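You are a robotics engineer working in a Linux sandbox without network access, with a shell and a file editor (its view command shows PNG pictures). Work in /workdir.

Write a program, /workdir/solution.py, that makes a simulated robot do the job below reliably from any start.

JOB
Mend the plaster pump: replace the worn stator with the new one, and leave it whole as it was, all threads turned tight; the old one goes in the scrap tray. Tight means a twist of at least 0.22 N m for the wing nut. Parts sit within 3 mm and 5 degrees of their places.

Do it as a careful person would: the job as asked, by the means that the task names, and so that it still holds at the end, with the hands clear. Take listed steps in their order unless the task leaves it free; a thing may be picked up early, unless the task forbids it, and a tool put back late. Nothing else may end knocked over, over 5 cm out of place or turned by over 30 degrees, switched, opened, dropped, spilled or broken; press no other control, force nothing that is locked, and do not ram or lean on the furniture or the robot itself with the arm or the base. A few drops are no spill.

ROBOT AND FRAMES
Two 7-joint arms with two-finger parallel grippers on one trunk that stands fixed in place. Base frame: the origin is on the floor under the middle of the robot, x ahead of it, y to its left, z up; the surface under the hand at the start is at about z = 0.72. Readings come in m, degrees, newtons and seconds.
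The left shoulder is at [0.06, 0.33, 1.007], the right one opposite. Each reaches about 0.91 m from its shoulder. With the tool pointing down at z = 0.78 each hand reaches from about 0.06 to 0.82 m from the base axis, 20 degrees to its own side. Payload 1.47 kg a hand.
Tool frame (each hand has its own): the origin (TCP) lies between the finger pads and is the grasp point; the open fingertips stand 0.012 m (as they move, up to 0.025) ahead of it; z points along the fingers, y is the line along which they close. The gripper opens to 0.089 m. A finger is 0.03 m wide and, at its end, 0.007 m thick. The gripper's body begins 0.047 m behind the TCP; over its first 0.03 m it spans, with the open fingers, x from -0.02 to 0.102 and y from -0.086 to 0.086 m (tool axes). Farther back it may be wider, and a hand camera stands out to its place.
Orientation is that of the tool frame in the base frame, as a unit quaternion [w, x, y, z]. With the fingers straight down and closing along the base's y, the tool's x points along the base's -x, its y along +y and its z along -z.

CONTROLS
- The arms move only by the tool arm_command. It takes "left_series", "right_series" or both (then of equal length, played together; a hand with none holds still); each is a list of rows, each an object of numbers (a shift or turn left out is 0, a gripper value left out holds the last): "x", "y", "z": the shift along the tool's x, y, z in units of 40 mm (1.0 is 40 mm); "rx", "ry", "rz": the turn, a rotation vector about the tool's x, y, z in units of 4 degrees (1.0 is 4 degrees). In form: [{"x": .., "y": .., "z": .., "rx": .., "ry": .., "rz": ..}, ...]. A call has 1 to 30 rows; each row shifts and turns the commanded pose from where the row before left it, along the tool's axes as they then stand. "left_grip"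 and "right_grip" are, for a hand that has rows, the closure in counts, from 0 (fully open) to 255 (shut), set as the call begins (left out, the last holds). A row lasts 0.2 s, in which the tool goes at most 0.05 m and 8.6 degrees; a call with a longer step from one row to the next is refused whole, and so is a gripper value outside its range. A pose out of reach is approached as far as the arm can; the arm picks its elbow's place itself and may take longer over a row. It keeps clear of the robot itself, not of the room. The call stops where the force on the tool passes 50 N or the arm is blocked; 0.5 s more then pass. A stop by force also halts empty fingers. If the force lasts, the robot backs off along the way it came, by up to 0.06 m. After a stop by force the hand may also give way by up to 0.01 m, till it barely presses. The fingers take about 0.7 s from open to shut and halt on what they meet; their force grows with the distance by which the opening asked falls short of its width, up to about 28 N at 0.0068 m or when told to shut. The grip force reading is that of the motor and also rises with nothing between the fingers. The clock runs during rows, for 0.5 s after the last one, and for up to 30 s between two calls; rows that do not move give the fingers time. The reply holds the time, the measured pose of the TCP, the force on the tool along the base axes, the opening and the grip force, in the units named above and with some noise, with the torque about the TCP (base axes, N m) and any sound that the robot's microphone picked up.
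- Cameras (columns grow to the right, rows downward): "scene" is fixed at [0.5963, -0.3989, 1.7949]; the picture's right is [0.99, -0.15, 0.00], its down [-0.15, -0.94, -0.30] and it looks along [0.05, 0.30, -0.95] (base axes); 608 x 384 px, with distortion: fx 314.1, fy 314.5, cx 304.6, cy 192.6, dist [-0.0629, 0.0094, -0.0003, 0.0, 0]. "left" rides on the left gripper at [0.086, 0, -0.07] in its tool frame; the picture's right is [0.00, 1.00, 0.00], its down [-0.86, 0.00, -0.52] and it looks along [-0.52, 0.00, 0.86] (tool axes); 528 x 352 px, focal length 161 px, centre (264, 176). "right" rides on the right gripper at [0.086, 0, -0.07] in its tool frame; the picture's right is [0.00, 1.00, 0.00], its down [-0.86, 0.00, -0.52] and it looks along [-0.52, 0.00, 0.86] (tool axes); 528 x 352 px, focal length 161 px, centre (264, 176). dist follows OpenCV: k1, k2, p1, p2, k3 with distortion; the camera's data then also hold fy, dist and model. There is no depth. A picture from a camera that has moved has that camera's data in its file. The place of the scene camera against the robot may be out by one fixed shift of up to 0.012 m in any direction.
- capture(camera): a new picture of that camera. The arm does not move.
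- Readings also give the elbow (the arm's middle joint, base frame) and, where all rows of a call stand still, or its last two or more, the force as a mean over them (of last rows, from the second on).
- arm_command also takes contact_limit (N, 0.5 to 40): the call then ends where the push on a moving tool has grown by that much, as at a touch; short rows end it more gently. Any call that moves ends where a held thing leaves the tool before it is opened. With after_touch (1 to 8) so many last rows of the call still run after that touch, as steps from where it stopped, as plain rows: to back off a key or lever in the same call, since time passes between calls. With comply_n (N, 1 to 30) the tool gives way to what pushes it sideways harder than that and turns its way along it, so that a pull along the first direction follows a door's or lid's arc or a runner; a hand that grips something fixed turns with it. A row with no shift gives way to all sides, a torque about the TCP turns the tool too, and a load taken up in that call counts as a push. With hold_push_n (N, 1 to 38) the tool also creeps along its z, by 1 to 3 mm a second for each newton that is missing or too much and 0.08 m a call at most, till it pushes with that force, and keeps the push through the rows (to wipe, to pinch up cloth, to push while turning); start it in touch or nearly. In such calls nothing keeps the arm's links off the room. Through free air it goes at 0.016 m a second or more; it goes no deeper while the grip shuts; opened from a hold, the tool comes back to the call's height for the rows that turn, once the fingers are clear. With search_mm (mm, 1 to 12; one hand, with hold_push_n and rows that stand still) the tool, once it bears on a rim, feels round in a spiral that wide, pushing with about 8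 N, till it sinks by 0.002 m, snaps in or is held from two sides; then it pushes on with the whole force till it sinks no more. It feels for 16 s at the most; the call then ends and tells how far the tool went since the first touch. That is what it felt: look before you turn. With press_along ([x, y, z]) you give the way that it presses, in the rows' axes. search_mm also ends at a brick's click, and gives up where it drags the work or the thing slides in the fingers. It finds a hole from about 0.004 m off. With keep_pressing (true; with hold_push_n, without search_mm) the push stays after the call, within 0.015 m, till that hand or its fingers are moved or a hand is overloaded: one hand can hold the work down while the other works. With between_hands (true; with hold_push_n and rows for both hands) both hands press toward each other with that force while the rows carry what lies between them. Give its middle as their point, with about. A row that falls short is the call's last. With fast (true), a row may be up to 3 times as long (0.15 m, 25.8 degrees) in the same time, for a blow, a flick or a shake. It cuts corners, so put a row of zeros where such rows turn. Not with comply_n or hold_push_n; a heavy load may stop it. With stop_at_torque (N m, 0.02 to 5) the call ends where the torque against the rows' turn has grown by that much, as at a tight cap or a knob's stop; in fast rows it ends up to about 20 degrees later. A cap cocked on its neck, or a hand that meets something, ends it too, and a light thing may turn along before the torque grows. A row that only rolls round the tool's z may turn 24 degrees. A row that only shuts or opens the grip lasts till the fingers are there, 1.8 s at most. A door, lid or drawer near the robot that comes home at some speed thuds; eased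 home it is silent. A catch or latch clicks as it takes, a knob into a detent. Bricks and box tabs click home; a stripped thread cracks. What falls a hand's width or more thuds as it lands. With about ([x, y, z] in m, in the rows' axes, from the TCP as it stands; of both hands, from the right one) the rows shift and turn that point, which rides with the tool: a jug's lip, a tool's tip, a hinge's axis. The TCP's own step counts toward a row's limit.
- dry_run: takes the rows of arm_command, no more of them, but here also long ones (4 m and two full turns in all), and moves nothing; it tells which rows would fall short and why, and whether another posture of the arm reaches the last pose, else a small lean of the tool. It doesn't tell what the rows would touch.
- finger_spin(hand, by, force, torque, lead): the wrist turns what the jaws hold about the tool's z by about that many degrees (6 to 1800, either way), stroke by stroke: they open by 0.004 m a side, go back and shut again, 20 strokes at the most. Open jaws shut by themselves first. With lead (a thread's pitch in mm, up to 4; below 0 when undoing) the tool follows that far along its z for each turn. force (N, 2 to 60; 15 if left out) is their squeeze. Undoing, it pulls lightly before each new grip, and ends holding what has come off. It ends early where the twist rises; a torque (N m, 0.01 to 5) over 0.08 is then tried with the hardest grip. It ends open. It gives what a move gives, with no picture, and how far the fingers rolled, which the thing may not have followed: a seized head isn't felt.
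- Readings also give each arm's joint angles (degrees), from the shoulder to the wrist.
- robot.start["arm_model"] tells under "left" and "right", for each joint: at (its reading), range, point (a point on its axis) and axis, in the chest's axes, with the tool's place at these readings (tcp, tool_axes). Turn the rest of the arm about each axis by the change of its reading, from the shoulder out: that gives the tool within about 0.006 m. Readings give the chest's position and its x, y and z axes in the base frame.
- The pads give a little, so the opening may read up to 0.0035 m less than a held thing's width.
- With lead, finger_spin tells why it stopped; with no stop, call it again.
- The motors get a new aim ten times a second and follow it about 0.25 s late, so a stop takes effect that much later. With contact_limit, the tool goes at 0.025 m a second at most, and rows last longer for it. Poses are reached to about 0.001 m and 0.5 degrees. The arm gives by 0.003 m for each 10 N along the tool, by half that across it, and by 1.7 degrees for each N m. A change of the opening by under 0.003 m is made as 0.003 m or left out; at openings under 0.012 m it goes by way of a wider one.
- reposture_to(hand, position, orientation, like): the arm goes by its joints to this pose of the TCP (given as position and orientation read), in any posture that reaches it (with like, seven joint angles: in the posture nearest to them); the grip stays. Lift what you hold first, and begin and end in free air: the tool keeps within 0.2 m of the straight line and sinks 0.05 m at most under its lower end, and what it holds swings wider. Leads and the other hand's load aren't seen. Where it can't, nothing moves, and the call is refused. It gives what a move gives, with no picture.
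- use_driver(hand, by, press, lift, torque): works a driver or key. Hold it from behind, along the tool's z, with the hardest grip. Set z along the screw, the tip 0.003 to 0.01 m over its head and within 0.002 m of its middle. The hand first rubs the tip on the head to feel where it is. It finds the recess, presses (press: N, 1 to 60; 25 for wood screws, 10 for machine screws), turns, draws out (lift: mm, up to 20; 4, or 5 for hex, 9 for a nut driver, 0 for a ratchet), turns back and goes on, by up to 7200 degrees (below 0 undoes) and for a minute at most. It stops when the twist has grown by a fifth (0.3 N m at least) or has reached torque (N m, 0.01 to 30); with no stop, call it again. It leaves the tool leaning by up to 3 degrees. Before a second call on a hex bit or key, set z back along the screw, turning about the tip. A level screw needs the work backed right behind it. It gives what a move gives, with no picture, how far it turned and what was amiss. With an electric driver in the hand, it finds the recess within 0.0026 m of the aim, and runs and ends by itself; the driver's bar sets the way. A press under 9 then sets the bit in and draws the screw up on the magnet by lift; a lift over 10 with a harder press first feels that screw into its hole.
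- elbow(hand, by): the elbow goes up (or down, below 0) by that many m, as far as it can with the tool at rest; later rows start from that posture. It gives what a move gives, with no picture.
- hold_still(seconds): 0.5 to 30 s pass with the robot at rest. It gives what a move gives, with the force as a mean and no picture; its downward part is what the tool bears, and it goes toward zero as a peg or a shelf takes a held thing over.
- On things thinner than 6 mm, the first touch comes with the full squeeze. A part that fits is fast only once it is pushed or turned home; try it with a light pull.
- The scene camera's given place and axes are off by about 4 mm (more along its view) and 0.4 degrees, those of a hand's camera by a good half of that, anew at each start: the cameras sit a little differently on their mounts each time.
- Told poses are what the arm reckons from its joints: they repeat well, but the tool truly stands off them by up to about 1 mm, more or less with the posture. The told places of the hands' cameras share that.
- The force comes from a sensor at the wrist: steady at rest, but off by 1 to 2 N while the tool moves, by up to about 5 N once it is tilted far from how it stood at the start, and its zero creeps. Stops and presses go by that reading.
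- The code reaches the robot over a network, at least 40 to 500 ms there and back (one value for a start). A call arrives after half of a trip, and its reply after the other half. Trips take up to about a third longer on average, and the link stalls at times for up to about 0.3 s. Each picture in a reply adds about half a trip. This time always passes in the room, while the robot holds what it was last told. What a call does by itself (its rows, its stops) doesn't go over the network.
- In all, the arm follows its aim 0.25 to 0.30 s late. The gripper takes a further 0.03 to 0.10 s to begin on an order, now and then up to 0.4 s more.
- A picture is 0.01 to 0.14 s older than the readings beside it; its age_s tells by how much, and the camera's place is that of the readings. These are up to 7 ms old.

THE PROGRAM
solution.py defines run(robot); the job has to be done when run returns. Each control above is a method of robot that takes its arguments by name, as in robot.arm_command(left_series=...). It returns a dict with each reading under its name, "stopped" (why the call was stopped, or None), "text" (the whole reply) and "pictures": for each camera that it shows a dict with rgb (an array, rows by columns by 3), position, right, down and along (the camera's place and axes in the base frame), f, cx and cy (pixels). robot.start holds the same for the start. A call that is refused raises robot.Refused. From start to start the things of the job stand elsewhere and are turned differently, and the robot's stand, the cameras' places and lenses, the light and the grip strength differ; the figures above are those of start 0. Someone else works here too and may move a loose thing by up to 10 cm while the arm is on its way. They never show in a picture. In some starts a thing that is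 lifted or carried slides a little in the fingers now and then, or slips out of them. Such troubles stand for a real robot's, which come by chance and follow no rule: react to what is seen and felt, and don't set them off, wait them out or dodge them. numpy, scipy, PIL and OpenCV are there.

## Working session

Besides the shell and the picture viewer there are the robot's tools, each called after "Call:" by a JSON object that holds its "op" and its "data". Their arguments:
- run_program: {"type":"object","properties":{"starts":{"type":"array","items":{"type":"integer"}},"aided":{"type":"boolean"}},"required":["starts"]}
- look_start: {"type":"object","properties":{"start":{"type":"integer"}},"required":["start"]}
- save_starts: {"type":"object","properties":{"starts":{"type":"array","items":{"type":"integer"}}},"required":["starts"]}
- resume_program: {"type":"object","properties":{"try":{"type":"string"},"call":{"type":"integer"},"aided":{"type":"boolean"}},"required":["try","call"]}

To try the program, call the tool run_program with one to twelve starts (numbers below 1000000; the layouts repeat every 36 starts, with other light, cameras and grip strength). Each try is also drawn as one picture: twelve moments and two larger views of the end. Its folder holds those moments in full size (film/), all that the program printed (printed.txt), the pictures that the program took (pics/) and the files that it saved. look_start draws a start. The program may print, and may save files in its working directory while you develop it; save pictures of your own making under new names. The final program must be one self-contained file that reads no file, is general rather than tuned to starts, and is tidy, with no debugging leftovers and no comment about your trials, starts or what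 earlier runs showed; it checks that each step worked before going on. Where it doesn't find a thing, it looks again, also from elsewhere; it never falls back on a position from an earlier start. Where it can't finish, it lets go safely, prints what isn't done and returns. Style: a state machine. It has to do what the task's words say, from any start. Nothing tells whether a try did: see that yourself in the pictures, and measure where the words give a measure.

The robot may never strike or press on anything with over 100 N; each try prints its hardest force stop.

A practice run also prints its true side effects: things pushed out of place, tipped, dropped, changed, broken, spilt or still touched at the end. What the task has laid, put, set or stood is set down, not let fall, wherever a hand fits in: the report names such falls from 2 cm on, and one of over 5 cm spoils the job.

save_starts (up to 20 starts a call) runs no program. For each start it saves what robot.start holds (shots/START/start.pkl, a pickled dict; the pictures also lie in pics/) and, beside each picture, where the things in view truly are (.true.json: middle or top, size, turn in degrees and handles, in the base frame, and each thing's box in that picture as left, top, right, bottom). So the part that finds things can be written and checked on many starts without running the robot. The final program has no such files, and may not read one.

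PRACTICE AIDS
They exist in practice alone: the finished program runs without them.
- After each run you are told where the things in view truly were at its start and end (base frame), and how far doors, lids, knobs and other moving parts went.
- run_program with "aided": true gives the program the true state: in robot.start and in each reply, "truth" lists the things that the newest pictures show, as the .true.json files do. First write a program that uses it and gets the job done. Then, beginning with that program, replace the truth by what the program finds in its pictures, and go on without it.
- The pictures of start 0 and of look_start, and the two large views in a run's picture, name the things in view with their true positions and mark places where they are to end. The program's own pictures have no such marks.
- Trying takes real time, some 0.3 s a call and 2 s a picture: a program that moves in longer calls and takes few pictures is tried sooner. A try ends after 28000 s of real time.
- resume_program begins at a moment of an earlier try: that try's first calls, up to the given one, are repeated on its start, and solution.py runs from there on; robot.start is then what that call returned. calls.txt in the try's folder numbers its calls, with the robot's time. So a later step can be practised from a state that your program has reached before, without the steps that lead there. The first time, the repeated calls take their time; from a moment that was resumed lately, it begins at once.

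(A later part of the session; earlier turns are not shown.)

```bash
cd /workdir; cat src/e_arm.py src/f_room.py src/g_parts.py
```

```text
# ---------------------------------------------------------------- the arm

OPEN, NARROW, SHUT = 0, 110, 255        # jaw counts; NARROW turns past a nut's wings and the spout beside it
FULL_OPENING = 0.0888
UPPER_ARM, FOREARM, WRIST_OFFSET, HAND = 0.2977, 0.3512, 0.076, 0.247
FOREARM_KINK = math.radians(12.75)      # of the forearm's axis, against the line from elbow to wrist


class Trouble(Exception):
    """A step went wrong; the machine frees the hand, looks again and retries."""


class OutOfReach(Trouble):
    """The arm is stretched, or a joint is at its end."""


class Impasse(Trouble):
    """Retrying would not help."""


def heading_of(pose):
    return bearing(pose.R[:, 1]) + 90


def released(width):
    """How wide the jaws open round a thing of this width."""
    return min(width + 0.024, FULL_OPENING)


def counts(opening):
    return round(SHUT * (1 - opening / FULL_OPENING))


class Arm:
    """One arm, moved by absolute poses of its tool."""

    def __init__(self, robot, hand):
        self.robot, self.hand = robot, hand
        self.side = 1 if hand == 'left' else -1
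        self.shoulder = np.array([0.06, 0.33 * self.side, 1.007])
        self.mount = np.zeros(6)        # correction of the camera's seat
        self.grip = OPEN
        self.carried = None             # the opening with which the jaws took their load
        self._read(robot.start)
        self.aim = self.pose

    def _read(self, reply):
        w, x, y, z = reply[f'{self.hand}_orientation']
        self.pose = Pose(reply[f'{self.hand}_position'], Rotation.from_quat([x, y, z, w]).as_matrix())
        self.force = np.array(reply[f'{self.hand}_ft_force'])
        self.twist = reply[f'{self.hand}_torque'][2]
        self.opening = reply[f'{self.hand}_opening']
        self.joints = reply[f'{self.hand}_joint angles']
        self.stopped = reply.get('stopped')
        self.fell_short = 'out of reach' in reply.get('text', '')
        self.leant = 'leant on' in reply.get('text', '')

    def look(self):
        picture = self.robot.capture(camera=self.hand)['pictures'][self.hand]
        return View(picture, self.opening + (0.012 if self.carried else 0), self.mount)

    def azimuth(self, point):
        return bearing(np.asarray(point) - self.shoulder)

    def roll_of(self, pose):
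        """How far the wrist is rolled from the middle of its range."""
        return wrap(heading_of(pose) - self.azimuth(pose.p))

    def within(self, point, least, most):
        """The point, moved level toward or away from the shoulder till it lies so far from it."""
        distance = apart(point, self.shoulder)
        return at_height(self.shoulder + (point - self.shoulder) * np.clip(distance, least, most) / distance, point[2])

    def postures(self, poses):
        """With the elbow up: the wrist's place, the forearm's direction, and whether the joints have room to spare."""
        x, _, z = np.array([pose.R for pose in poses]).reshape(-1, 3, 3).transpose(2, 0, 1)
        knuckle = forearm = np.array([pose.p for pose in poses]).reshape(-1, 3) - HAND * z - self.shoulder
        for _ in range(4):
            offset = unit(forearm - dot(forearm, z)[:, None] * z)
            wrist = knuckle - WRIST_OFFSET * offset
            stretch, ahead = np.linalg.norm(wrist, axis=1), unit(wrist * (1, 1, 0))
            bend = np.arccos(np.minimum((stretch ** 2 + FOREARM ** 2 - UPPER_ARM ** 2) / (2 * stretch * FOREARM), 1))
            slope = (np.arcsin(wrist[:, 2] / stretch) - bend - FOREARM_KINK)[:, None]
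            forearm = ahead * np.cos(slope) + UP * np.sin(slope)
        easy = ((stretch < 0.642) & (dot(wrist, ahead) > 0.18) & (z[:, 2] < -0.35) & (dot(forearm, z) < 0.94)
                & (dot(unit(np.cross(forearm, z)), np.cross(UP, ahead)) > -0.2) & (dot(offset, x) > -0.85))
        return wrist + self.shoulder, forearm, easy

    def reaches(self, poses):
        return self.postures(poses)[2]

    def forearm_room(self, poses, prisms):
        """For each pose of the tool, how far the wrist and the forearm stay from these prisms."""
        wrist, forearm, _ = self.postures(poses)
        axis = wrist[:, None] - forearm[:, None] * np.arange(0, 0.2, 0.04)[:, None]
        corners = np.concatenate([prism.corners for prism in prisms])
        corners = corners[corners[:, 2] > BENCH + 0.04]
        girth = 0.085 + 0.02 * np.sin(np.radians([pose.lean for pose in poses]))
        return np.linalg.norm(axis[:, :, None] - corners, axis=-1).min((1, 2)) - girth

    @property
    def contorted(self):
        return abs(self.joints[0]) > 110 or abs(self.joints[2]) > 70 or self.joints[5] < 0

    def path(self, start, end, step=0.045, degrees=8.0):
        """Poses along the straight way, the wrist rolling through the middle of its range."""
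        headings = [self.azimuth(pose.p) + self.roll_of(pose) for pose in (start, end)]
        tilts = [Rotation.from_matrix(tool_pose(UP, heading).R.T @ pose.R).as_rotvec()
                 for heading, pose in zip(headings, (start, end))]
        angle = abs(headings[1] - headings[0]) + math.degrees(np.linalg.norm(tilts[1] - tilts[0]))
        count = math.ceil(max(np.linalg.norm(end.p - start.p) / step, angle / degrees, 1))
        return [tool_pose(start.p + t * (end.p - start.p), headings[0] + t * (headings[1] - headings[0]))
                * Pose((0, 0, 0), from_rotvec(tilts[0] + t * (tilts[1] - tilts[0])))
                for t in np.arange(1, count + 1) / count]

    def route(self, start, end, step):
        """The straight way, or, if more of it is within reach, one that passes an upright pose."""
        straight = self.path(start, end, step)
        middle = straight[len(straight) // 2]
        via = tool_pose(self.within(middle.p, 0.35, 0.55), heading_of(middle))
        return min(straight, self.path(start, via, step) + self.path(via, end, step),
                   key=lambda way: max(2, np.sum(~self.reaches(way))))

    def _command(self, poses, grip, options):
        rows, aim = [], self.aim
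        for pose in poses:
            change = aim.inverse() * pose
            shift = np.round(change.p, 4)
            angles = np.round(Rotation.from_matrix(change.R).as_rotvec(degrees=True), 1)
            aim = aim * Pose(shift, from_rotvec(np.radians(angles)))
            rows.append(dict(zip(('x', 'y', 'z', 'rx', 'ry', 'rz'), np.r_[shift / 0.04, angles / 4].tolist())))
        options = {f'{self.hand}_series': rows, **options}
        if grip is not None:
            options[f'{self.hand}_grip'] = grip
        self._read(self.robot.arm_command(**options))
        self.aim, self.grip = aim, self.grip if grip is None else grip

    def follow(self, poses, grip=None, **options):
        """Go through these poses, a row each. True if a stop asked for in `options` ended the way."""
        for first in range(0, len(poses), 30):
            start, end = self.aim, poses[:first + 30][-1]
            self._command(poses[first:first + 30], grip, options)
            if self.stopped:
                self.aim = Pose(self.pose.p, start.R) if np.allclose(start.R, self.aim.R, atol=0.01) else self.pose
            if self.fell_short:
                self.aim = self.pose
            if self.slipped:
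                raise Trouble('the part slipped ' + ('in the fingers' if self.grips else 'out of the fingers'))
            if self.fell_short and (np.linalg.norm(self.pose.p - end.p) > 0.01 or angle_between(self.pose, end) > 5):
                raise OutOfReach('the arm does not get there')
            if self.leant and self.aim.p[2] < start.p[2]:
                raise Trouble('the arm touched something')
            if self.stopped and not options:
                raise Trouble(f'the arm was stopped ({self.stopped})')
            if self.stopped:
                return True
        return False

    def move(self, goal, step=0.045, **options):
        return self.follow(self.path(self.aim, goal, step), **options)

    def align(self, goal):
        """Move to a pose in free air, then take out what the readings show to be left."""
        self.move(goal, 0.02)
        if np.linalg.norm(self.pose.p - goal.p) > 0.0004 or angle_between(self.pose, goal) > 0.25:
            self.aim = self.pose
            self.move(goal, 0.02)
        if np.linalg.norm(self.pose.p - goal.p) > 0.004:
            raise OutOfReach('the arm does not get there')

    def back_off(self, distance):
        with contextlib.suppress(OutOfReach):
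            self.move(self.aim * Pose((0, 0, -distance)), 0.02)

    def feel(self, rise, limit=4.0, step=0.003):
        """Go straight up or down, slowly; True if something was met on the way."""
        with contextlib.suppress(OutOfReach):
            return self.move(self.aim.lifted(rise), step, contact_limit=limit)
        return False

    def tug(self, rise):
        """Pull the held part up lightly; True if it stays put."""
        height = self.pose.p[2]
        return self.feel(rise, step=0.002) and self.pose.p[2] - height < 0.002

    def wiggle_in(self, push, reach_mm):
        """Press down and feel round until the held part sinks onto its pin."""
        self.follow([self.aim] * 3, hold_push_n=push, search_mm=reach_mm, press_along=(-self.aim.R[2]).tolist())
        self.aim = Pose(self.pose.p, self.aim.R)

    def roll(self, degrees, rise=0.0, grip=None, per_row=22.5, axis=None, **options):
        """Set the jaws, then turn about the vertical, anticlockwise from above, through the TCP or `axis`."""
        count = max(1, math.ceil(abs(degrees) / per_row))
        axis = self.aim.p if axis is None else axis
        poses = [self.aim.turned(axis, UP, t * degrees).lifted(t * rise) for t in np.arange(1, count + 1) / count]
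        return self.follow([self.aim] * (0 if grip is None else 3) + poses, grip, **options)

    def pause(self, grip=None):
        self.follow([self.aim] * 2, grip)

    def jaws(self, grip):
        self.carried = None
        self.pause(grip)

    def take(self, width=None):
        """Shut the jaws; True if they hold something, and if a width is given, something about so wide."""
        self.jaws(SHUT)
        if self.grips and (width is None or abs(self.opening - width) < 0.35 * width):
            self.carried = self.opening
        return bool(self.carried)

    def release(self):
        if self.grip == SHUT:
            self.jaws(counts(released(self.opening)))

    @property
    def grips(self):
        return self.grip == SHUT and self.opening > 0.002

    @property
    def slipped(self):
        return bool(self.carried) and abs(self.opening - self.carried) > 0.003

    def home(self, point):
        """Go to a point high in free air, in the posture that leaves the wrist most room."""
        azimuth = self.azimuth(point)
        goal = tool_pose(point, azimuth)
        x, y, z, w = Rotation.from_matrix(goal.R).as_quat().tolist()
        self._read(self.robot.reposture_to(hand=self.hand, position=goal.p.tolist(), orientation=[w, x, y, z],
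                                           like=[-self.side * azimuth, 20, 0, 90, 0, 70, 0]))
        self.aim = self.pose

    def stow(self):
        """Draw the hand up and back, clear of the bench and of the other arm."""
        nearer = Pose(at_height(self.within(self.aim.p, 0.0, 0.45), max(self.aim.p[2], 1.08)), self.aim.R)
        with contextlib.suppress(OutOfReach):
            if self.feel(max(0.0, 1.0 - self.aim.p[2]), 10, 0.005) or self.move(nearer, 0.01, contact_limit=10):
                raise Trouble('the hand met something on its way back')
        self.home(np.array([0.3, 0.36 * self.side, 1.2]))


# ---------------------------------------------------------------- room to move

@functools.lru_cache
def hand_points(opening):
    """Points on the fingers and on the rest of the hand, in the tool's frame."""
    half, tip = opening / 2, fingertip(opening)
    fingers = [(x, side * y, z) for side in (-1, 1) for x in (-0.015, 0, 0.015)
               for y, z in ((half, tip), (half + 0.007, tip), (half + 0.012, 0), (half + 0.03, -0.025))]
    palm = [(x, y, z) for x in np.linspace(-0.02, 0.102, 8) for y in np.linspace(-0.086, 0.086, 11)
            for z in (-0.047, -0.075) if z > -0.05 or abs(y) > 0.08 or not 0 > x - 0.1 > -0.11]
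    wrist = [(x, y, z) for z in (-0.08, -0.1, -0.125, -0.15, -0.18, -0.22, -0.28)
             for x, y in circle(np.interp(-z, (0.1, 0.17, 0.22), (0.056, 0.06, 0.075)), corners=16)]
    return np.array(fingers), np.array(palm + wrist + [(0.11, y, -0.09) for y in (-0.04, 0, 0.04)])


class Bench:
    """Where the bench is bare. Whatever else stands on it is taken to be as tall as it is wide."""

    def __init__(self, views, centre, known, loose):
        self.views = [view.mask(loose) for view in views]       # how it looks without the loose parts
        self.grid = Grid(centre, 0.55, 0.005)
        wood, seen = self.grid.layers([view.mask(known) for view in views], 'wood', BENCH)
        covered = np.zeros(wood.shape[1:], np.uint8)
        for prism in known:
            cells = np.array(self.grid.index(prism.corners)).T[:, ::-1]
            cv2.fillConvexPoly(covered, cv2.convexHull(cells.astype(np.int32)), 1)
        covered = ndimage.binary_dilation(covered, iterations=5)
        covered |= ndimage.binary_dilation(covered, iterations=6) & ~seen.any(0)
        self.free = self._margins(wood.any(0) | covered, centre)
        self.firm = self._margins((wood.sum(0) > 0.5 * seen.sum(0)) | covered, centre)

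    def _margins(self, bare, centre):
        """Each cell's distance from the rim of the bare patch about the centre; below 0 outside."""
        bare = ndimage.binary_opening(ndimage.binary_closing(bare), iterations=2)
        labels = ndimage.label(bare)[0]
        bare = labels == labels[self.grid.index(centre)]
        return (ndimage.distance_transform_edt(bare) - ndimage.distance_transform_edt(~bare)) * self.grid.cell

    def footing(self, points):
        return self.firm[self.grid.index(points)]

    def room(self, points, prisms):
        """For each set of points (last axis but one), the least distance to what stands on the bench.

        Where the bench is not bare there may be just its edge, so that counts less than a known thing."""
        height = points[..., 2] - BENCH
        room = np.maximum(self.free[self.grid.index(points)] + np.maximum(height - 0.05, 0) / 3, height - 0.27)
        room = np.maximum(room, room / 10)
        for prism in prisms:
            near = np.all((points > prism.corners.min(0) - 0.04) & (points < prism.corners.max(0) + 0.04), -1)
            room[near] = np.minimum(room[near], prism.distance(points[near]))
        return np.minimum(room.min(-1), 0.04)


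# ---------------------------------------------------------------- the parts and how to take them

# A handle's `across` is None if it is round; the fingertips go `depth` past its point. The fingers may close
# on it askew by one of its `twists`, and so turn the part. Let go within `leeway` of a stance, a part falls into it.
Handle = namedtuple('Handle', 'point across width depth twists', defaults=[(0,)])
Stance = namedtuple('Stance', 'up leeway worth')
Grasp = namedtuple('Grasp', 'tool in_hand width worth cost')
AWKWARD, HALFWAY, UPRIGHT, READY = 1, 2, 3, 4       # worths: how near a stance or a grasp brings a part to its seat
LEANS = np.array([(turn('y', pitch) @ turn('x', aside)).T @ -UP     # the vertical as the leaning tool sees it
                  for pitch in range(-45, 66, 5) for aside in range(-40, 41, 10)])


class Part:
    """A loose part: where it is, and how it is or can be held."""

    MOST_MISSES = 10
    handles = stances = ()

    def __init__(self, name, kind, seat, place='pump'):
        self.name, self.kind, self.shape, self.seat = name, kind, kind.shape, seat
        self.place = place          # 'pump', 'bench', 'tray', 'hand', 'fallen' or 'astray'
        self.pose = seat            # where it is, or was last
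        self.in_hand = None         # its pose in the tool's frame
        self.not_at = []            # where it was reached for in vain
        self.most_lean = 67         # of the hand, in setting it down

    @property
    def middle(self):
        return self.pose(self.shape.middle)

    @property
    def stands(self):
        return self.pose.R[2, 2] > 0.999

    def ready(self, in_hand, width):
        """Whether it can go onto the pump when held like this."""
        raise NotImplementedError

    def perches(self):
        """Groups of poses in which it could be left threaded on the rotor or the rods."""
        return [[self.seat * Pose((x, 0, z)) for z in np.arange(0, 0.09, 0.006)] for x in (0, -ROD_X, ROD_X)]

    def lose(self):
        self.place = 'astray'
        self.not_at.append(self.middle)

    def missed(self, how):
        """The trouble to raise when it is not to be had where it was thought to be."""
        self.lose()
        return (Impasse if len(self.not_at) > self.MOST_MISSES else Trouble)(f'the {self.name} {how}')

    def hold(self, tool):
        self.in_hand, self.place, self.not_at = tool.inverse() * self.pose, 'hand', []

    def stance(self, in_hand, width):
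        """The best way to set it down when held like this: worth, cost, and the part's direction that is then up."""
        aims = np.array([in_hand.R @ stance.up for stance in self.stances])
        ups = np.r_[aims, LEANS]
        fingers, body = (np.min([(hand_points(opening)[k] @ ups.T).min(0) for opening in (width, released(width))], 0)
                         for k in (0, 1))
        fall = np.maximum((in_hand(self.shape.corners) @ ups.T).min(0) - np.minimum(fingers, body - 0.008), 0)[:, None]
        lean = np.degrees(np.arccos(np.clip(-ups[:, 2:], -1, 1)))
        off = np.degrees(np.arccos(np.clip(ups @ aims.T, -1, 1)))
        leeway, worth = np.array([stance[1:] for stance in self.stances]).T
        worths = np.where((off <= leeway) & (fall < np.where(worth < UPRIGHT, 0.008, 0.001)), worth, -1)
        worths = np.where(lean < self.most_lean, worths, -2)
        costs = 0.0002 * off + 0.004 * abs(ups[:, 1:2]) + 4e-6 * np.maximum(lean - 10, 0) ** 2 + 2 * fall
        best = np.unravel_index(np.argmax(worths - costs), worths.shape)
        return worths[best], costs[best], ups[best[0]] @ in_hand.R

    def grasps(self, pose):
        """All ways to close the fingers on its handles without meeting the floor or the rest of it."""
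        floor, grasps = max(BENCH, self.shape.lowest(pose)) + 0.001, []
        for handle in self.handles:
            point, width, tip = pose(handle.point), handle.width, fingertip(handle.width)
            tips = np.c_[rectangle(0.03, width), np.full(4, tip)]
            for across, pitch in itertools.product(self.closing_lines(pose, handle), (0, 15, -15, 30, -30, 45, 55)):
                lean = from_rotvec((-math.asin(across[2]), 0, 0)) @ turn('y', pitch)
                tool = tool_pose(point, bearing(across) + 90) * Pose(lean[:, 2] * (handle.depth - tip), lean)
                if tool(tips)[:, 2].min() < floor:
                    tool = tool * Pose((0.009 * np.sign(pitch), 0, 0))
                    tool = tool.lifted(max(0.0, floor - tool(tips)[:, 2].min()))
                in_hand = tool.inverse() * pose
                x, y, z = in_hand(self.shape.body).T
                in_the_way = (abs(x) < 0.016) & (abs(y) > width / 2 + 0.002) & (z < tip) | (z < -0.042)
                if in_hand(handle.point)[2] < tip - 0.002 and not in_the_way.any():
                    worth, cost = (READY, 0) if self.ready(in_hand, width) else self.stance(in_hand, width)[:2]
                    grasps += [Grasp(tool.turned(point, UP, twist), in_hand, width, worth, cost + 0.0005 * abs(twist))
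                               for twist in handle.twists]
        return grasps

    @staticmethod
    def closing_lines(pose, handle):
        """The directions, level or nearly, along which the fingers can close on a handle."""
        if handle.across:
            lines = [pose.R @ handle.across * sign for sign in (1, -1)]
        else:
            axis = pose.R[:, 2]
            level = turn('z', bearing(axis) + 90)[:, 0]
            lines = [from_rotvec(axis * angle) @ level for angle in np.radians(np.arange(0, 360, 15))]
        return [line for line in lines if abs(line[2]) < 0.51]


class Nut(Part):
    GRIP = 0.038                    # TCP over the underside, with the fingertips just above the hub
    handles = (Handle((0, 0, 0.018), (0, 1, 0), WING_THICKNESS, 0.0046, (0, -28, 28)),
               Handle((0, 0, 0.0065), (0, 1, 0), 0.0168, 0.005),
               Handle((0, 0, 0.0155), (1, 0, 0), 0.039, 0.009),
               Handle((0, 0, 0.0113), (0, 0, 1), 0.028, 0.009, (0, -22, 22, -45, 45)))
    stances = [Stance(turn('x', tilt * sign)[2], leeway, worth) for sign in (1, -1)
               for tilt, leeway, worth in ((0, 28, UPRIGHT), (80, 28, HALFWAY), (125, 22, AWKWARD), (180, 20, 0))]

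    def __init__(self, seat):
        super().__init__('wing nut', WING_NUT, seat)
        self.turned = 0.0           # degrees up from its seat
        self.down = self.tight = False

    def ready(self, in_hand, width):
        return width < 2 * WING_THICKNESS and in_hand.R[2, 2] < -0.998

    def perches(self):
        return [[self.seat * Pose(UP * z, turn('z', yaw)) for z in np.arange(0, 0.014, 0.002)
                 for yaw in range(0, 180, 12)]]

    @staticmethod
    def closing_lines(pose, handle):
        """It is so low that both fingertips have to go down to the floor."""
        lines = Part.closing_lines(pose, handle)
        return lines if handle.width == WING_THICKNESS else [unit(line * (1, 1, 0)) for line in lines]


class Flange(Part):
    handles = (Handle((0, 0, 0.009), (0, 1, 0), PLATE_WIDTH, 0.0064), Handle((0, 0, 0.044), None, 0.032, 0.012))
    stances = [Stance(turn('x', tilt * sign)[2], leeway, worth) for sign in (1, -1)
               for tilt, leeway, worth in ((0, 35, UPRIGHT), (111, 33, HALFWAY), (180, 20, 0))]

    def ready(self, in_hand, width):
        return width > 0.05 and in_hand.R[2, 2] < -0.85


class Stator(Part):
    """It is the same either way up."""

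    handles = tuple(Handle((0, 0, z), None, 2 * STATOR_R, 0.0226) for z in (0.015, 0.022, 0.05, 0.078, 0.085))
    stances = ([Stance(UP * sign, 1, UPRIGHT) for sign in (1, -1)]
               + [Stance((x, y, 0), 12, HALFWAY) for x, y in circle(1, corners=36)])

    @property
    def stands(self):
        return self.pose.lean < 2

    def ready(self, in_hand, width):
        return in_hand.lean < 35 and abs(in_hand.inverse().p[2] - STATOR_H / 2) > 0.033

    def hold(self, tool):
        if self.pose.R[:, 2] @ tool.R[:, 2] > 0:
            self.pose = self.pose * Pose(UP * STATOR_H, turn('x', 180))
        super().hold(tool)


class WornStator(Stator):
    stances = [stance._replace(worth=UPRIGHT) for stance in Stator.stances]     # in the tray it may lie
```

```bash
cd /workdir; cat src/h_site.py
```

```text
# ---------------------------------------------------------------- handling

class Site:
    """The bench with the pump and its parts, and the arm's ways of finding and moving them."""

    HOVER = 0.06
    HIGH = 0.98                     # the hand clears the pump at this height, loaded or not
    BACK = Pose((0, 0, -HOVER))

    def __init__(self, arm, pump):
        self.arm, self.pump = arm, pump
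        self.tray = self.bench = None
        self.nuts = [Nut(pump * Pose((x, 0, NUT_SEAT - BENCH))) for x in (-ROD_X, ROD_X)]
        self.flange = Flange('flange', OUTLET_FLANGE, pump.lifted(FLANGE_SEAT - BENCH))
        self.worn = WornStator('worn stator', WORN_STATOR, pump.lifted(STATOR_SEAT - BENCH))
        self.new = Stator('new stator', NEW_STATOR, self.worn.seat, 'astray')
        self.parts = self.nuts + [self.flange, self.worn, self.new]
        self.failed = []            # tool poses that were tried in vain

    def at(self, place):
        return next((part for part in self.parts if part.place == place), None)

    def prisms(self, without=None):
        """Everything known to stand on the bench."""
        prisms = FRAME.placed(self.pump) + (TRAY.placed(self.tray) if self.tray else [])
        for part in self.parts:
            if part is not without and part.place not in ('hand', 'astray'):
                prisms += part.shape.placed(part.pose)
        return prisms

    def in_tray(self, part):
        body = (self.tray.inverse() * part.pose)(part.shape.body)
        return abs(body[:, :2]).max() < 0.084 and body[:, 2].min() < 0.012

    # -- planning

    def rate(self, tools, widths, part):
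        """For each tool pose, the room that the open hand has on its ways in and out, and a merit to choose by."""
        room, merit = np.full((2, len(tools)), -np.inf)
        stages = [stage for tool in tools for stage in (tool, tool * self.BACK, tool.lifted(self.HIGH - tool.p[2]))]
        usable = np.flatnonzero(self.arm.reaches(stages).reshape(-1, 3).all(1))
        if len(usable):
            tools, prisms = [tools[i] for i in usable], self.prisms(part)
            hands = [hand_points(released(width)) for width in np.broadcast_to(widths, room.shape)[usable]]
            fingers, body = (np.array([tool(hand[k]) for tool, hand in zip(tools, hands)]) for k in (0, 1))
            back = np.array([[-self.HOVER * tool.R[:, 2]] for tool in tools])
            columns = [prism.column for prism in prisms]
            rooms = [self.bench.room(fingers + shift + rise, prisms) + 0.006
                     for shift in (0, back) for rise in (0, 0.04 * UP)]
            rooms += [self.bench.room(body + shift, columns) for shift in (0, back)]
            rooms += [body[..., 2].min(1) - BENCH, self.arm.forearm_room(tools, prisms)]
            room[usable] = np.min(rooms, axis=0)
            repeats = [sum(math.exp(-(apart(tool.p, other.p) / 0.04) ** 2 - (angle_between(tool, other) / 35) ** 2)
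                           for other in self.failed) for tool in tools]
            merit[usable] = (np.minimum(room[usable], 0.02) + 8 * np.minimum(room[usable] - 0.004, 0)
                             - [0.0002 * tool.lean + 0.00003 * abs(self.arm.roll_of(tool)) + 0.03 * count
                                for tool, count in zip(tools, repeats)])
        return room, merit

    def best_grasp(self, part):
        """The best way to take a part, and the room that the hand has then."""
        grasps = [grasp for grasp in part.grasps(part.pose)
                  if part.place != 'pump' or (grasp.worth, grasp.cost) == (READY, 0)]
        room, merit = self.rate([grasp.tool for grasp in grasps], [grasp.width for grasp in grasps], part)
        merit += [0.045 * worth - cost - 0.1 * apart(tool.p, part.middle) - 0.01 * abs(tool.R[2, 1])
                  for tool, _, _, worth, cost in grasps]
        return max(zip(merit, grasps, room), key=lambda choice: choice[0], default=(0, None, -np.inf))[1:]

    def in_the_way(self, part):
        """A loose neighbour that has to be moved before the hand has room at a part, or None."""
        room = self.best_grasp(part)[1]
        for other in sorted(self.parts, key=lambda other: apart(other.middle, part.middle)):
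            if room < 0 and other is not part and other.place != 'pump' and apart(other.middle, part.middle) < 0.15:
                place, other.place = other.place, 'hand'
                gain = self.best_grasp(part)[1] - room
                other.place = place
                if gain > 0.003 and self.best_grasp(other)[1] > max(room, -0.005):
                    return other
        return None

    def rest_for(self, part):
        """The best way to set the held part down: its worth, and the part's pose on the plane z = 0."""
        worth, _, up = part.stance(part.in_hand, self.arm.opening)
        return worth, part.shape.resting(levelling(up))

    def parking(self, part, worth, rest):
        """A pose for the held part on bare bench near the pump, if possible with room to take it better; or None."""
        def handy(pose):
            tools = [pose * rest.lifted(BENCH).inverse() * grasp.tool for grasp in better]
            return not better or self.rate(tools, [grasp.width for grasp in better], part)[0].max() > 0.004

        steps = np.arange(-0.3, 0.31, 0.025)
        spots = self.pump(np.array([(x, y, 0) for x in steps for y in steps]))
        spots = [spot for spot in spots[self.bench.footing(spots) > 0.04]
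                 if apart(spot, self.arm.shoulder) < 0.66 and apart(spot, self.tray.p) > 0.1
                 and all(apart(spot, other.middle) > 0.15 for other in self.parts if other.place == 'fallen')]
        poses = [Pose.upright(spot, BENCH, yaw) * rest for spot in spots for yaw in range(0, 360, 30)]
        points = np.array([pose(part.shape.body) for pose in poses])
        room, footing = self.bench.room(points, self.prisms()), self.bench.footing(points).min(1)
        keep = np.flatnonzero((room > 0.015) & (footing > 0.015))
        others = [other.pose.p for other in self.parts if other.place == 'bench']
        hand_room, merit = self.rate([poses[i] * part.in_hand.inverse() for i in keep], self.arm.opening, part)
        merit += [0.5 * room[i] + 0.2 * min(footing[i], 0.09) - 0.08 * apart(poses[i].p, self.pump.p)
                  + 0.15 * min([0.09] + [apart(poses[i].p, other) for other in others]) for i in keep]
        lying = part.kind.bedded(rest.lifted(BENCH), 45)
        better = [grasp for grasp in part.grasps(lying) if grasp.worth > worth]
        least = min((grasp.cost for grasp in better), default=0)
        better = [grasp for grasp in better if grasp.cost < least + 0.01]
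        poses = [poses[keep[index]] for index in np.argsort(-merit)[:200] if hand_room[index] > 0]
        return next(filter(handy, poses), poses[0] if poses else None)

    def travel(self, goal, exactly=True):
        """Up, across and down to a pose, crossing as low as leaves room and feeling the way where it is unsure."""
        arm, load, columns = self.arm, self.at('hand'), [prism.column for prism in self.prisms()]
        start, step = arm.aim, 0.03 if load else 0.045
        points = hand = np.concatenate(hand_points(arm.opening))
        if load:        # it may slide down in the fingers on the way
            points = np.r_[hand, load.in_hand(load.shape.body), load.in_hand(load.shape.body) + (0, 0, 0.012)]
        short = apart(start.p, goal.p) < 0.015 and angle_between(start, goal) < 18
        for height in np.arange(min(max(start.p[2], goal.p[2]), self.HIGH), 1.1, 0.01):
            ends = [Pose(at_height(pose.p, max(height, pose.p[2])), pose.R) for pose in (start, goal)]
            across = arm.path(*ends, step) if short else arm.route(*ends, step)
            swept = np.array([pose(points) for pose in ends[:1] + across])
            swept = np.r_[swept, (swept[1:] + swept[:-1]) / 2]
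            if short or (swept[:, :len(hand), 2].min() > BENCH + STATOR_H + 0.015
                         and self.bench.room(swept, columns).min() > 0.016):
                break
        way = arm.path(start, ends[0], step) + [ends[0]] + across + [ends[1]]
        if self.bench.room(goal(points), columns) > 0.012:
            arm.follow(way + arm.path(ends[1], goal, step))
        elif arm.follow(way) or arm.move(goal, 0.005, contact_limit=5):
            raise Trouble('the hand met something on its way down')
        if exactly:
            arm.align(goal)

    # -- looking

    def scan(self, point):
        """Three views all round from over a point, or from as near to it as the arm gets."""
        arm = self.arm
        spot = arm.within(point, 0.28, 0.63)
        spot[2] = 0.97 if self.bench.footing(spot) > 0.03 else 1.03
        way = -1 if arm.roll_of(arm.aim) > 0 else 1
        self.travel(tool_pose(spot, arm.azimuth(spot) - 120 * way), exactly=False)
        arm.jaws(OPEN)
        views = [arm.look()]
        for _ in range(2):
            arm.roll(120 * way)
            views.append(arm.look())
        return views

    def update_tray(self, views):
        """True if these views show that the tray has been moved."""
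        tray = find_tray([view.mask(FRAME.placed(self.pump)) for view in views], self.tray.p, 0.15)
        moved = tray is not None and apart(tray.p, self.tray.p) > 0.012
        if moved:
            self.tray = tray
        return moved

    def check_loose(self, views, point, reach):
        """See from views over a point whether the tray and the larger loose parts near it still are in place."""
        self.update_tray(views)
        for part in (self.flange, self.worn, self.new):
            if part.place in ('bench', 'tray') and not part.not_at and apart(part.middle, point) < reach:
                if not part.kind.confirm(views, part.pose, self.prisms(part)):
                    part.lose()

    def search(self, part, views, near, reach):
        """The part's pose in these views: on the bench, on another thing, or on or over its seat; else None."""
        def odds(points):
            weight = np.interp(self.bench.footing(points), [-0.1, -0.04, 0.003, 0.008], [0.1, 0.35, 0.35, 1])
            for spot in part.not_at:
                weight = weight * np.where(np.linalg.norm(points - spot[:2], axis=-1) < 0.02, 0.6, 1)
            return weight / (1 + (np.linalg.norm(points - near[:2], axis=-1) / reach) ** 2)

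        kind, prisms = part.kind, self.prisms(part)
        grid = kind.grid(near, 1.5 * reach)
        spots = kind.spots(views, self.bench.views, grid, BENCH, prisms, odds(grid.xy))
        beneath = prisms if isinstance(part, Nut) else FRAME.placed(self.pump) + TRAY.placed(self.tray)
        for ledge in (prism for prism in beneath if prism.is_ledge):
            grid = kind.grid(ledge.corners.mean(0), 0.15)
            spots += kind.spots(views, self.bench.views, grid, ledge.top, prisms, odds(grid.xy) * ledge.covers(grid.xy))
        spots.sort(key=lambda spot: -spot[0])
        fits = [fit for rank, (_, spot) in enumerate(spots[:6])
                for fit in kind.fits(views, spot, kind.rests + kind.leans * (rank < 3), prisms)]
        fits += filter(None, [kind.settle(poses, views, kind.girth, prisms, FREE) for poses in part.perches()])
        for other in self.parts:
            if other is not part and other.place != 'astray' and isinstance(other, Nut) <= isinstance(part, Nut):
                least = 0.005 + 1.4 * kind.girth
                fits = [fit for fit in fits if np.linalg.norm(other.middle - fit[1](part.shape.middle)) > least]
        best = max(fits, key=lambda fit: fit[0] * odds(fit[1](part.shape.middle)[:2]), default=None)
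        return best and kind.bedded(best[1], 22 if isinstance(part, Nut) else 8)

    def find(self, part):
        """Look for a part from over its last place, then from all round the pump."""
        lookouts = [part.middle] + list(self.pump([(0, -0.2, 0), (-0.2, 0, 0), (0.2, 0, 0), (0, 0.1, 0),
                                                   (0.3, -0.25, 0), (-0.25, -0.25, 0)]))
        for point in lookouts:
            views = self.scan(point)
            self.check_loose(views, point, 0.2)
            pose = self.search(part, views, point, 0.3)
            if pose and apart(pose.p, point) > 0.13:
                part.not_at.append(pose.p)
                pose = self.search(part, self.scan(pose.p), pose.p, 0.1)
            if pose:
                part.pose = pose
                return
        raise Impasse(f'the {part.name} is not to be found')

    def read_wings(self, nut, views):
        """See how the wings of a nut on its thread stand."""
        poses = [Pose.upright(nut.seat.p, nut.pose.p[2], yaw) for yaw in range(0, 180, 10)]
        nut.pose = refine(NUT, sweep(NUT, poses, views, 0, 1, self.prisms(nut))[0][1], views, (5,))[0]

    def measure_load(self):
        """See how the held part sits between the fingers now; a nut is hidden by them."""
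        arm, part = self.arm, self.at('hand')
        if not isinstance(part, Nut):
            pose = part.kind.held(arm.look(), arm.pose, arm.pose * part.in_hand)
            if pose:
                part.in_hand = arm.pose.inverse() * pose

    # -- moving parts

    def close_in(self, part):
        """Lower the open fingers round a part, after a last look at a loose one; gives the grasp."""
        arm, loose = self.arm, part.place != 'pump'
        grasp, room = self.best_grasp(part)
        if room < -0.015:
            raise part.missed('lies where the hand cannot get at it')
        tool = grasp.tool
        self.failed.append(tool)
        self.travel(tool * self.BACK, exactly=not loose)
        if loose:
            part.place = 'astray'
            seen = part.kind.confirm([arm.look()], part.pose, self.prisms(part))
            if not seen:
                raise part.missed('is not where it was')
            if isinstance(part, Stator) and part.stands:
                seen = Pose(seen.p, part.pose.R)
            tool = seen * part.pose.inverse() * tool
            part.pose = tool * grasp.in_hand
            arm.align(tool * self.BACK)
        for opening in (released(grasp.width), grasp.width + 0.009):    # narrower jaws may slip past a neighbour
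            arm.jaws(counts(opening))
            touched = arm.move(tool, 0.005, contact_limit=5)
            short = np.linalg.norm(arm.pose.p - tool.p)
            if touched:
                arm.back_off(0.002)
            if not touched or short < 0.003:
                self.failed.pop()
                return grasp
        if loose and short < 0.015:
            return grasp._replace(worth=0)      # any hold will do to bring it into the open
        raise part.missed('was not reached: the fingers met something')

    def pick(self, part):
        """Take a part and raise it a little. True if it is held so that it can go onto the pump."""
        grasp = self.close_in(part)
        if not self.arm.take(grasp.width if grasp.worth >= UPRIGHT else None):
            raise part.missed('was not caught by the fingers')
        part.hold(self.arm.pose)
        if part is self.flange and self.worn.place == 'pump' and apart(part.pose.p, part.seat.p) < 0.002:
            self.measure_load()
            part.seat = self.arm.pose * part.in_hand
        if self.arm.feel(0.03, 15, 0.005):
            self.let_go(part, part.pose, 'astray')
            raise Trouble(f'the {part.name} does not come free')
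        self.arm.pause()        # a grip that is failing shows in the opening
        return grasp.worth == READY

    def let_go(self, part, pose, place):
        """Open the fingers where the part now stands and draw the hand back."""
        self.arm.release()
        part.pose, part.place = pose, place
        self.arm.back_off(self.HOVER)

    def put_down(self, part, pose, place):
        """Carry the held part over a pose and lower it until it bears."""
        arm = self.arm
        self.failed.append(pose * part.in_hand.inverse())
        self.travel(pose.lifted(0.045) * part.in_hand.inverse(), exactly=False)
        self.measure_load()
        tool = pose * part.in_hand.inverse()
        arm.align(tool.lifted(0.03))
        if not arm.feel(-0.055, step=0.002):
            raise Trouble(f'the {part.name} found no footing')
        self.failed.pop()
        self.let_go(part, part.kind.bedded(pose, 45), place if abs(arm.pose.p[2] - tool.p[2]) < 0.008 else 'astray')

    def park(self, part):
        """Set the held part on the bench, as nearly upright as there is room for the hand to lean."""
        while part.most_lean > 0:
            worth, rest = self.rest_for(part)
            pose = self.parking(part, worth, rest)
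            if pose:
                return self.put_down(part, pose, 'bench' if worth == UPRIGHT else 'astray')
            part.most_lean -= 15
        raise Impasse(f'there is no room to put the {part.name} down')

    def over_seat(self, part, height):
        """Hold the part straight over its seat; False if the way it is held leaves the hand no room there."""
        yaws = range(0, 360, 15 if isinstance(part, Stator) else 180)
        seats = [part.seat * Pose((0, 0, 0), turn('z', yaw)) for yaw in yaws]
        for spare in (0.012, 0.0):
            self.measure_load()
            tools = [seat * part.in_hand.inverse() for seat in seats]
            room, merit = self.rate(tools, self.arm.opening, part)
            index = np.argmax(merit) if spare else index
            if room[index] < 0.002 or tools[index].lean > 35:
                return False
            self.travel(tools[index].lifted(height + spare), exactly=not spare)
        return True

    def push_home(self, part, push, reach_mm):
        """Lower the held part onto its seat, feeling round wherever it catches, and let go once it is seen home."""
        def gap():
            return (arm.pose * part.in_hand).p[2] - part.seat.p[2]

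        arm = self.arm
        for attempt in range(7):
            if attempt % 2:
                arm.wiggle_in(push, reach_mm)
            else:
                arm.feel(-gap() - 0.008, push, 0.004)
            self.measure_load()
            if abs(gap()) < 0.0025:
                return self.let_go(part, part.seat, 'pump')
        raise Trouble(f'the {part.name} does not go home')

    def screw(self, nut, degrees, per_row=22.5, **options):
        """One stroke of up to half a turn, after a fresh grip if the wrist needs it. True if a stop ended it."""
        arm = self.arm
        roll, way = arm.roll_of(arm.aim), math.copysign(1, degrees)
        arm.carried, nut.place = None, 'astray'     # till the stroke is known to have gone well
        if way * roll > 45:
            arm.roll(-180 * way, grip=NARROW)
            roll -= 180 * way
        degrees = way * min(abs(degrees), 100 - way * roll)
        before = heading_of(arm.aim)
        stopped = arm.roll(degrees, PITCH * degrees / 360, SHUT, per_row, **options)
        if abs(arm.opening - WING_THICKNESS) > 0.0025:
            raise Trouble('the fingers missed the wings')
        nut.place = 'pump'
        nut.turned += degrees + wrap(heading_of(arm.aim) - before - degrees)
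        nut.pose = Pose.upright(nut.seat.p, NUT_SEAT + PITCH * min(nut.turned, THREAD) / 360, heading_of(arm.aim))
        return stopped
```

```bash
cd /workdir; cat src/i_job.py
```

```text
# ---------------------------------------------------------------- the job

class Job:
    """The state machine: each state does one step, checks it and returns the next state."""

    SNUG, TIGHT = 0.12, 0.34        # N m
    MOST_TROUBLES, MOST_STEPS = 24, 240

    def __init__(self, robot):
        self.robot = robot
        self.arms = {hand: Arm(robot, hand) for hand in ('left', 'right')}
        self.arm = self.site = None
        self.views = [View(picture, None if camera == 'scene' else FULL_OPENING)
                      for camera, picture in robot.start['pictures'].items()]

    def run(self):
        state, troubles = self.find_pump, 0
        for _ in range(self.MOST_STEPS):
            try:
                state = state()
                if not state:
                    return
            except (Trouble, self.robot.Refused) as trouble:
                print(f'{state.__name__}: {trouble}')
                troubles += 1
                if isinstance(trouble, Impasse) or troubles > self.MOST_TROUBLES:
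                    break
                if not self.site or not self.site.bench:
                    state = self.find_pump
                else:
                    state = self.unwind if isinstance(trouble, OutOfReach) else self.recover
        with contextlib.suppress(Trouble, self.robot.Refused):
            self.give_up()

    # -- getting to know the place

    def overview(self, arm, point):
        """Three views all round from high over a point."""
        arm.home(at_height(arm.within(point, 0.28, 0.56), 1.07))
        views = [arm.look()]
        for degrees in (-120, 240):
            arm.roll(degrees)
            views.append(arm.look())
        return views

    def find_pump(self):
        for guess in pump_candidates(self.views):
            arm, idle = (self.arms[hand] for hand in ('left', 'right')[::1 if guess.p[1] > 0 else -1])
            idle.stow()
            views = self.overview(arm, guess.p)
            pump = fit_pump(views, guess, arm.mount)
            if pump:
                self.arm, self.views, self.site = arm, views, Site(arm, pump)
                return self.survey
            arm.mount[:] = 0
        for arm in self.arms.values():
            arm.stow()
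        self.views = [View(self.robot.capture(camera='scene')['pictures']['scene'])]
        for arm in self.arms.values():
            self.views += self.overview(arm, np.array([0.55, 0.3 * arm.side, BENCH]))
            arm.stow()
        raise Trouble('the pump was not found')

    def survey(self):
        """Close views of the pump: its exact pose, its wings, and what stands round it."""
        arm, rough = self.arm, self.site.pump
        arm.move(tool_pose(at_height(rough.p, 0.955), arm.azimuth(rough.p) + 120))
        close = [arm.look()]
        for _ in range(2):
            arm.roll(-120)
            close.append(arm.look())
        views = self.views + close
        pump = refine(PUMP, rough, views, mount=arm.mount, reaches=(4, 3, 2.5, 2, 1.5, 1.5))[0]
        site = self.site = Site(arm, pump)
        for nut in site.nuts:
            site.read_wings(nut, close)
        site.tray = find_tray([view.mask(site.prisms()) for view in views], pump.p, 0.35)
        spots = NEW_STATOR.spots(views, [], NEW_STATOR.grid(pump.p, 0.35), BENCH, site.prisms())
        fits = [fit for _, spot in spots for fit in NEW_STATOR.fits(views, spot, NEW_STATOR.rests[:1], site.prisms())]
        loose = [prism for nut in site.nuts for prism in NUT.placed(nut.pose)]
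        if fits:
            site.new.pose = Pose.upright(max(fits, key=lambda fit: fit[0])[1](STATOR.middle), BENCH)
            site.new.place = 'bench'
            loose += STATOR.placed(site.new.pose)
        site.bench = Bench(views, pump.p, site.prisms(), loose)
        return self.choose

    def choose(self):
        """The next step, from where the parts are."""
        site = self.site
        if self.arm.contorted:
            with contextlib.suppress(Trouble, self.robot.Refused):
                self.arm.stow()
        if not site.tray:
            return self.locate_tray
        if site.at('astray'):
            return self.look_for_part
        if site.at('fallen'):
            return self.stand_up
        if site.worn.place == 'pump':
            if any(nut.place == 'pump' for nut in site.nuts):
                return self.unscrew_nut
            if site.flange.place == 'pump':
                return self.lift_flange
        if site.worn.place != 'tray':
            return self.scrap_stator
        if site.new.place != 'pump':
            return self.fit_stator
        if site.flange.place != 'pump':
            return self.fit_flange
        if any(nut.place == 'pump' and not nut.down for nut in site.nuts):
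            return self.run_nut_down
        if any(nut.place != 'pump' for nut in site.nuts):
            return self.start_nut
        if not all(nut.tight for nut in site.nuts):
            return self.tighten
        return self.inspect

    def locate_tray(self):
        site = self.site
        for point in site.pump([(-0.2, 0, 0), (0, -0.2, 0), (0.2, 0, 0)]):
            site.tray = find_tray([view.mask(site.prisms()) for view in site.scan(point)], point, 0.35)
            if site.tray:
                return self.choose
        raise Impasse('the scrap tray is not to be found')

    # -- taking the pump apart

    def unscrew_nut(self):
        site, arm = self.site, self.arm
        nut = next(nut for nut in site.nuts if nut.place == 'pump')
        site.close_in(nut)
        limit = nut.turned + 2 * THREAD
        while nut.turned < limit:
            site.screw(nut, 180, 8 if nut.turned < 45 else 22.5)
            if nut.turned > THREAD:
                grasp, arm.carried = arm.aim, arm.opening
                nut.hold(arm.pose)
                if not arm.tug(0.012):
                    site.park(nut)
                    return self.choose
                nut.place = 'pump'
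                arm.move(grasp, 0.002)
        raise Trouble('the nut does not come off')

    def lift_flange(self):
        self.site.pick(self.site.flange)
        self.site.park(self.site.flange)
        return self.choose

    def scrap_stator(self):
        site, arm, worn = self.site, self.arm, self.site.worn
        site.pick(worn)
        rest = site.rest_for(worn)[1]
        for _ in range(3):
            spots = [site.tray((x, y, 0)) for x in (-0.018, 0, 0.018) for y in (-0.018, 0, 0.018)]
            poses = [Pose.upright(spot, TRAY_FLOOR, yaw) * rest for spot in spots for yaw in range(0, 360, 15)]
            merit = site.rate([pose * worn.in_hand.inverse() for pose in poses], arm.opening, worn)[1]
            pose = poses[np.argmax(merit - [0.3 * apart(pose(STATOR.middle), site.tray.p) for pose in poses])]
            site.travel(pose.lifted(0.1) * worn.in_hand.inverse(), exactly=False)
            if not site.update_tray([arm.look().mask(STATOR.placed(arm.pose * worn.in_hand))]):
                break
        site.put_down(worn, pose, 'tray')
        if worn.place != 'tray' or not WORN_STATOR.confirm([arm.look()], pose, site.prisms(worn)):
            worn.pose = site.search(worn, site.scan(pose.p), pose.p, 0.2) or pose
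            worn.place = 'tray' if site.in_tray(worn) else 'bench'
        return self.choose

    # -- putting it together

    def fit(self, part, height, push, reach_mm):
        if self.site.pick(part) and self.site.over_seat(part, height):
            self.site.push_home(part, push, reach_mm)
        else:
            self.site.park(part)
        return self.choose

    def fit_stator(self):
        return self.fit(self.site.new, 0.105, 8, 5)

    def fit_flange(self):
        return self.fit(self.site.flange, 0.035, 6, 3)

    def start_nut(self):
        """Set a nut on its rod, give it half a turn and pull to feel that the thread has it."""
        site, arm = self.site, self.arm
        nut = next(nut for nut in site.nuts if nut.place != 'pump')
        if not site.pick(nut):
            site.park(nut)
            return self.choose
        rod = at_height(nut.seat.p, ROD_TOP)
        site.travel(tool_pose(rod + UP * (nut.GRIP + 0.022), arm.azimuth(rod) + 90))
        arm.feel(-0.017, 3)
        arm.wiggle_in(6, 4)
        arm.roll(-180, -PITCH / 2, per_row=8, axis=rod)
        if not arm.tug(0.006):
            raise Trouble('the nut did not take the thread')
        nut.turned = THREAD - 180
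        site.let_go(nut, Pose.upright(rod, NUT_SEAT + PITCH * nut.turned / 360, heading_of(arm.aim)), 'pump')
        return self.choose

    def run_nut_down(self):
        """The first nut stops just over its old height, so that the flange stays level; the second where it bears."""
        site, arm = self.site, self.arm
        nut = next(nut for nut in site.nuts if nut.place == 'pump' and not nut.down)
        end = -THREAD / 2 if all(other.place == 'pump' for other in site.nuts) else 60
        site.close_in(nut)
        snags = 0
        while nut.turned > end + 5:
            if site.screw(nut, max(-180, end - nut.turned), 22.5 if nut.turned > 500 else 8, stop_at_torque=self.SNUG):
                snags += 1
                if nut.turned < THREAD / 6 or nut.turned < THREAD / 3 and snags > 2:
                    break
                if snags > 4:
                    raise Trouble('the nut runs stiffly')
        nut.down = True
        site.let_go(nut, nut.pose, 'pump')
        return self.choose

    def tighten(self):
        """Both nuts in turn, twice, since each one's pull bears on the other."""
        site, arm = self.site, self.arm
        for nut in site.nuts + site.nuts:
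            site.close_in(nut)
            zero = arm.twist
            for _ in range(0 if nut.tight else 12):
                if site.screw(nut, -50, 2, stop_at_torque=self.TIGHT - 0.06):
                    break
            for _ in range(50):
                site.screw(nut, -2 if nut.tight else -3)
                turning = arm.twist
                arm.pause()
                twist = (turning + arm.twist) / 2 - zero
                if twist > self.TIGHT:
                    break
            else:
                raise Trouble('the nut does not get tight')
            print(f'nut tightened to {twist:.2f} N m')
            nut.tight = True
            site.let_go(nut, nut.pose, 'pump')
        return self.choose

    def inspect(self):
        site = self.site
        views = site.scan(site.pump.p)
        site.check_loose(views, site.pump.p, 0.4)
        if site.at('astray'):
            return self.choose
        for part in site.nuts + [site.flange]:
            fit = part.kind.settle([part.pose], views, 0.003, site.prisms(part), (0, 1, 2, 5))
            if not fit or np.linalg.norm(fit[1].p - part.seat.p) > 0.003:
                print(f'the {part.name} was felt to be home, but the pictures do not confirm it')
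        self.arm.stow()
        print('the pump is mended')
        return None

    # -- when things go wrong

    def unwind(self):
        """Rise clear of everything and take the posture that leaves the arm most room."""
        arm = self.arm
        if not arm.carried:
            arm.release()
        arm.stow()
        return self.recover

    def recover(self):
        """Get the hand free and empty."""
        site, arm = self.site, self.arm
        part = site.at('hand')
        if part and arm.slipped and arm.grips:      # caught again farther up, so it hangs lower
            arm.carried = arm.opening
            part.in_hand = arm.pose.inverse() * (arm.pose * part.in_hand).lifted(-0.02)
        rise = float(np.clip(0.97 - arm.aim.p[2], 0, 0.04))
        if part and arm.grips and not arm.feel(rise, 15, 0.005):
            site.park(part)
            return self.choose
        if part:
            part.pose, part.place = arm.pose * part.in_hand, 'astray'
        arm.release()
        arm.back_off(rise)
        return self.choose

    def look_for_part(self):
        """Find a part that was dropped or moved, and see whether it can be used as it lies."""
        site = self.site
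        part = site.at('astray')
        if part in site.nuts and part.turned < THREAD - 360:        # the thread still has it
            site.read_wings(part, site.scan(site.pump.p))
        else:
            site.find(part)
        opening = site.worn.place == 'pump'
        on_rod = part in site.nuts and part.stands and apart(part.pose.p, part.seat.p) < 0.004
        if on_rod and (opening or part.turned < THREAD):
            part.place = 'pump'
        elif part is site.worn:
            part.place = 'tray' if site.in_tray(part) else 'bench'
        elif part.stands and (part.shape.lowest(part.pose) < BENCH + 0.003 or not opening):
            part.place = 'bench'
        else:
            part.place = 'fallen'
        return self.choose

    def stand_up(self):
        """Stand a fallen part on the bench, or as nearly as one grasp allows; first move what is in the way."""
        site = self.site
        part = site.at('fallen')
        part = site.in_the_way(part) or part
        site.pick(part)
        site.park(part)
        return self.choose

    def give_up(self):
        site, arm = self.site, self.arm
        if not site:
            print('not done: the pump was not found')
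            return
        steps = {'worn stator in the tray': site.worn.place == 'tray', 'new stator fitted': site.new.place == 'pump',
                 'flange on': site.flange.place == 'pump', 'nuts tight': all(nut.tight for nut in site.nuts)}
        print('not done:', ', '.join(step for step, done in steps.items() if not done) or 'the last check')
        arm.carried = None
        if site.at('hand') and arm.grips:
            arm.feel(BENCH - arm.aim.p[2], step=0.005)
        arm.release()
        arm.feel(max(0.0, site.HIGH - arm.aim.p[2]), 10, 0.005)


def run(robot):
    Job(robot).run()
```

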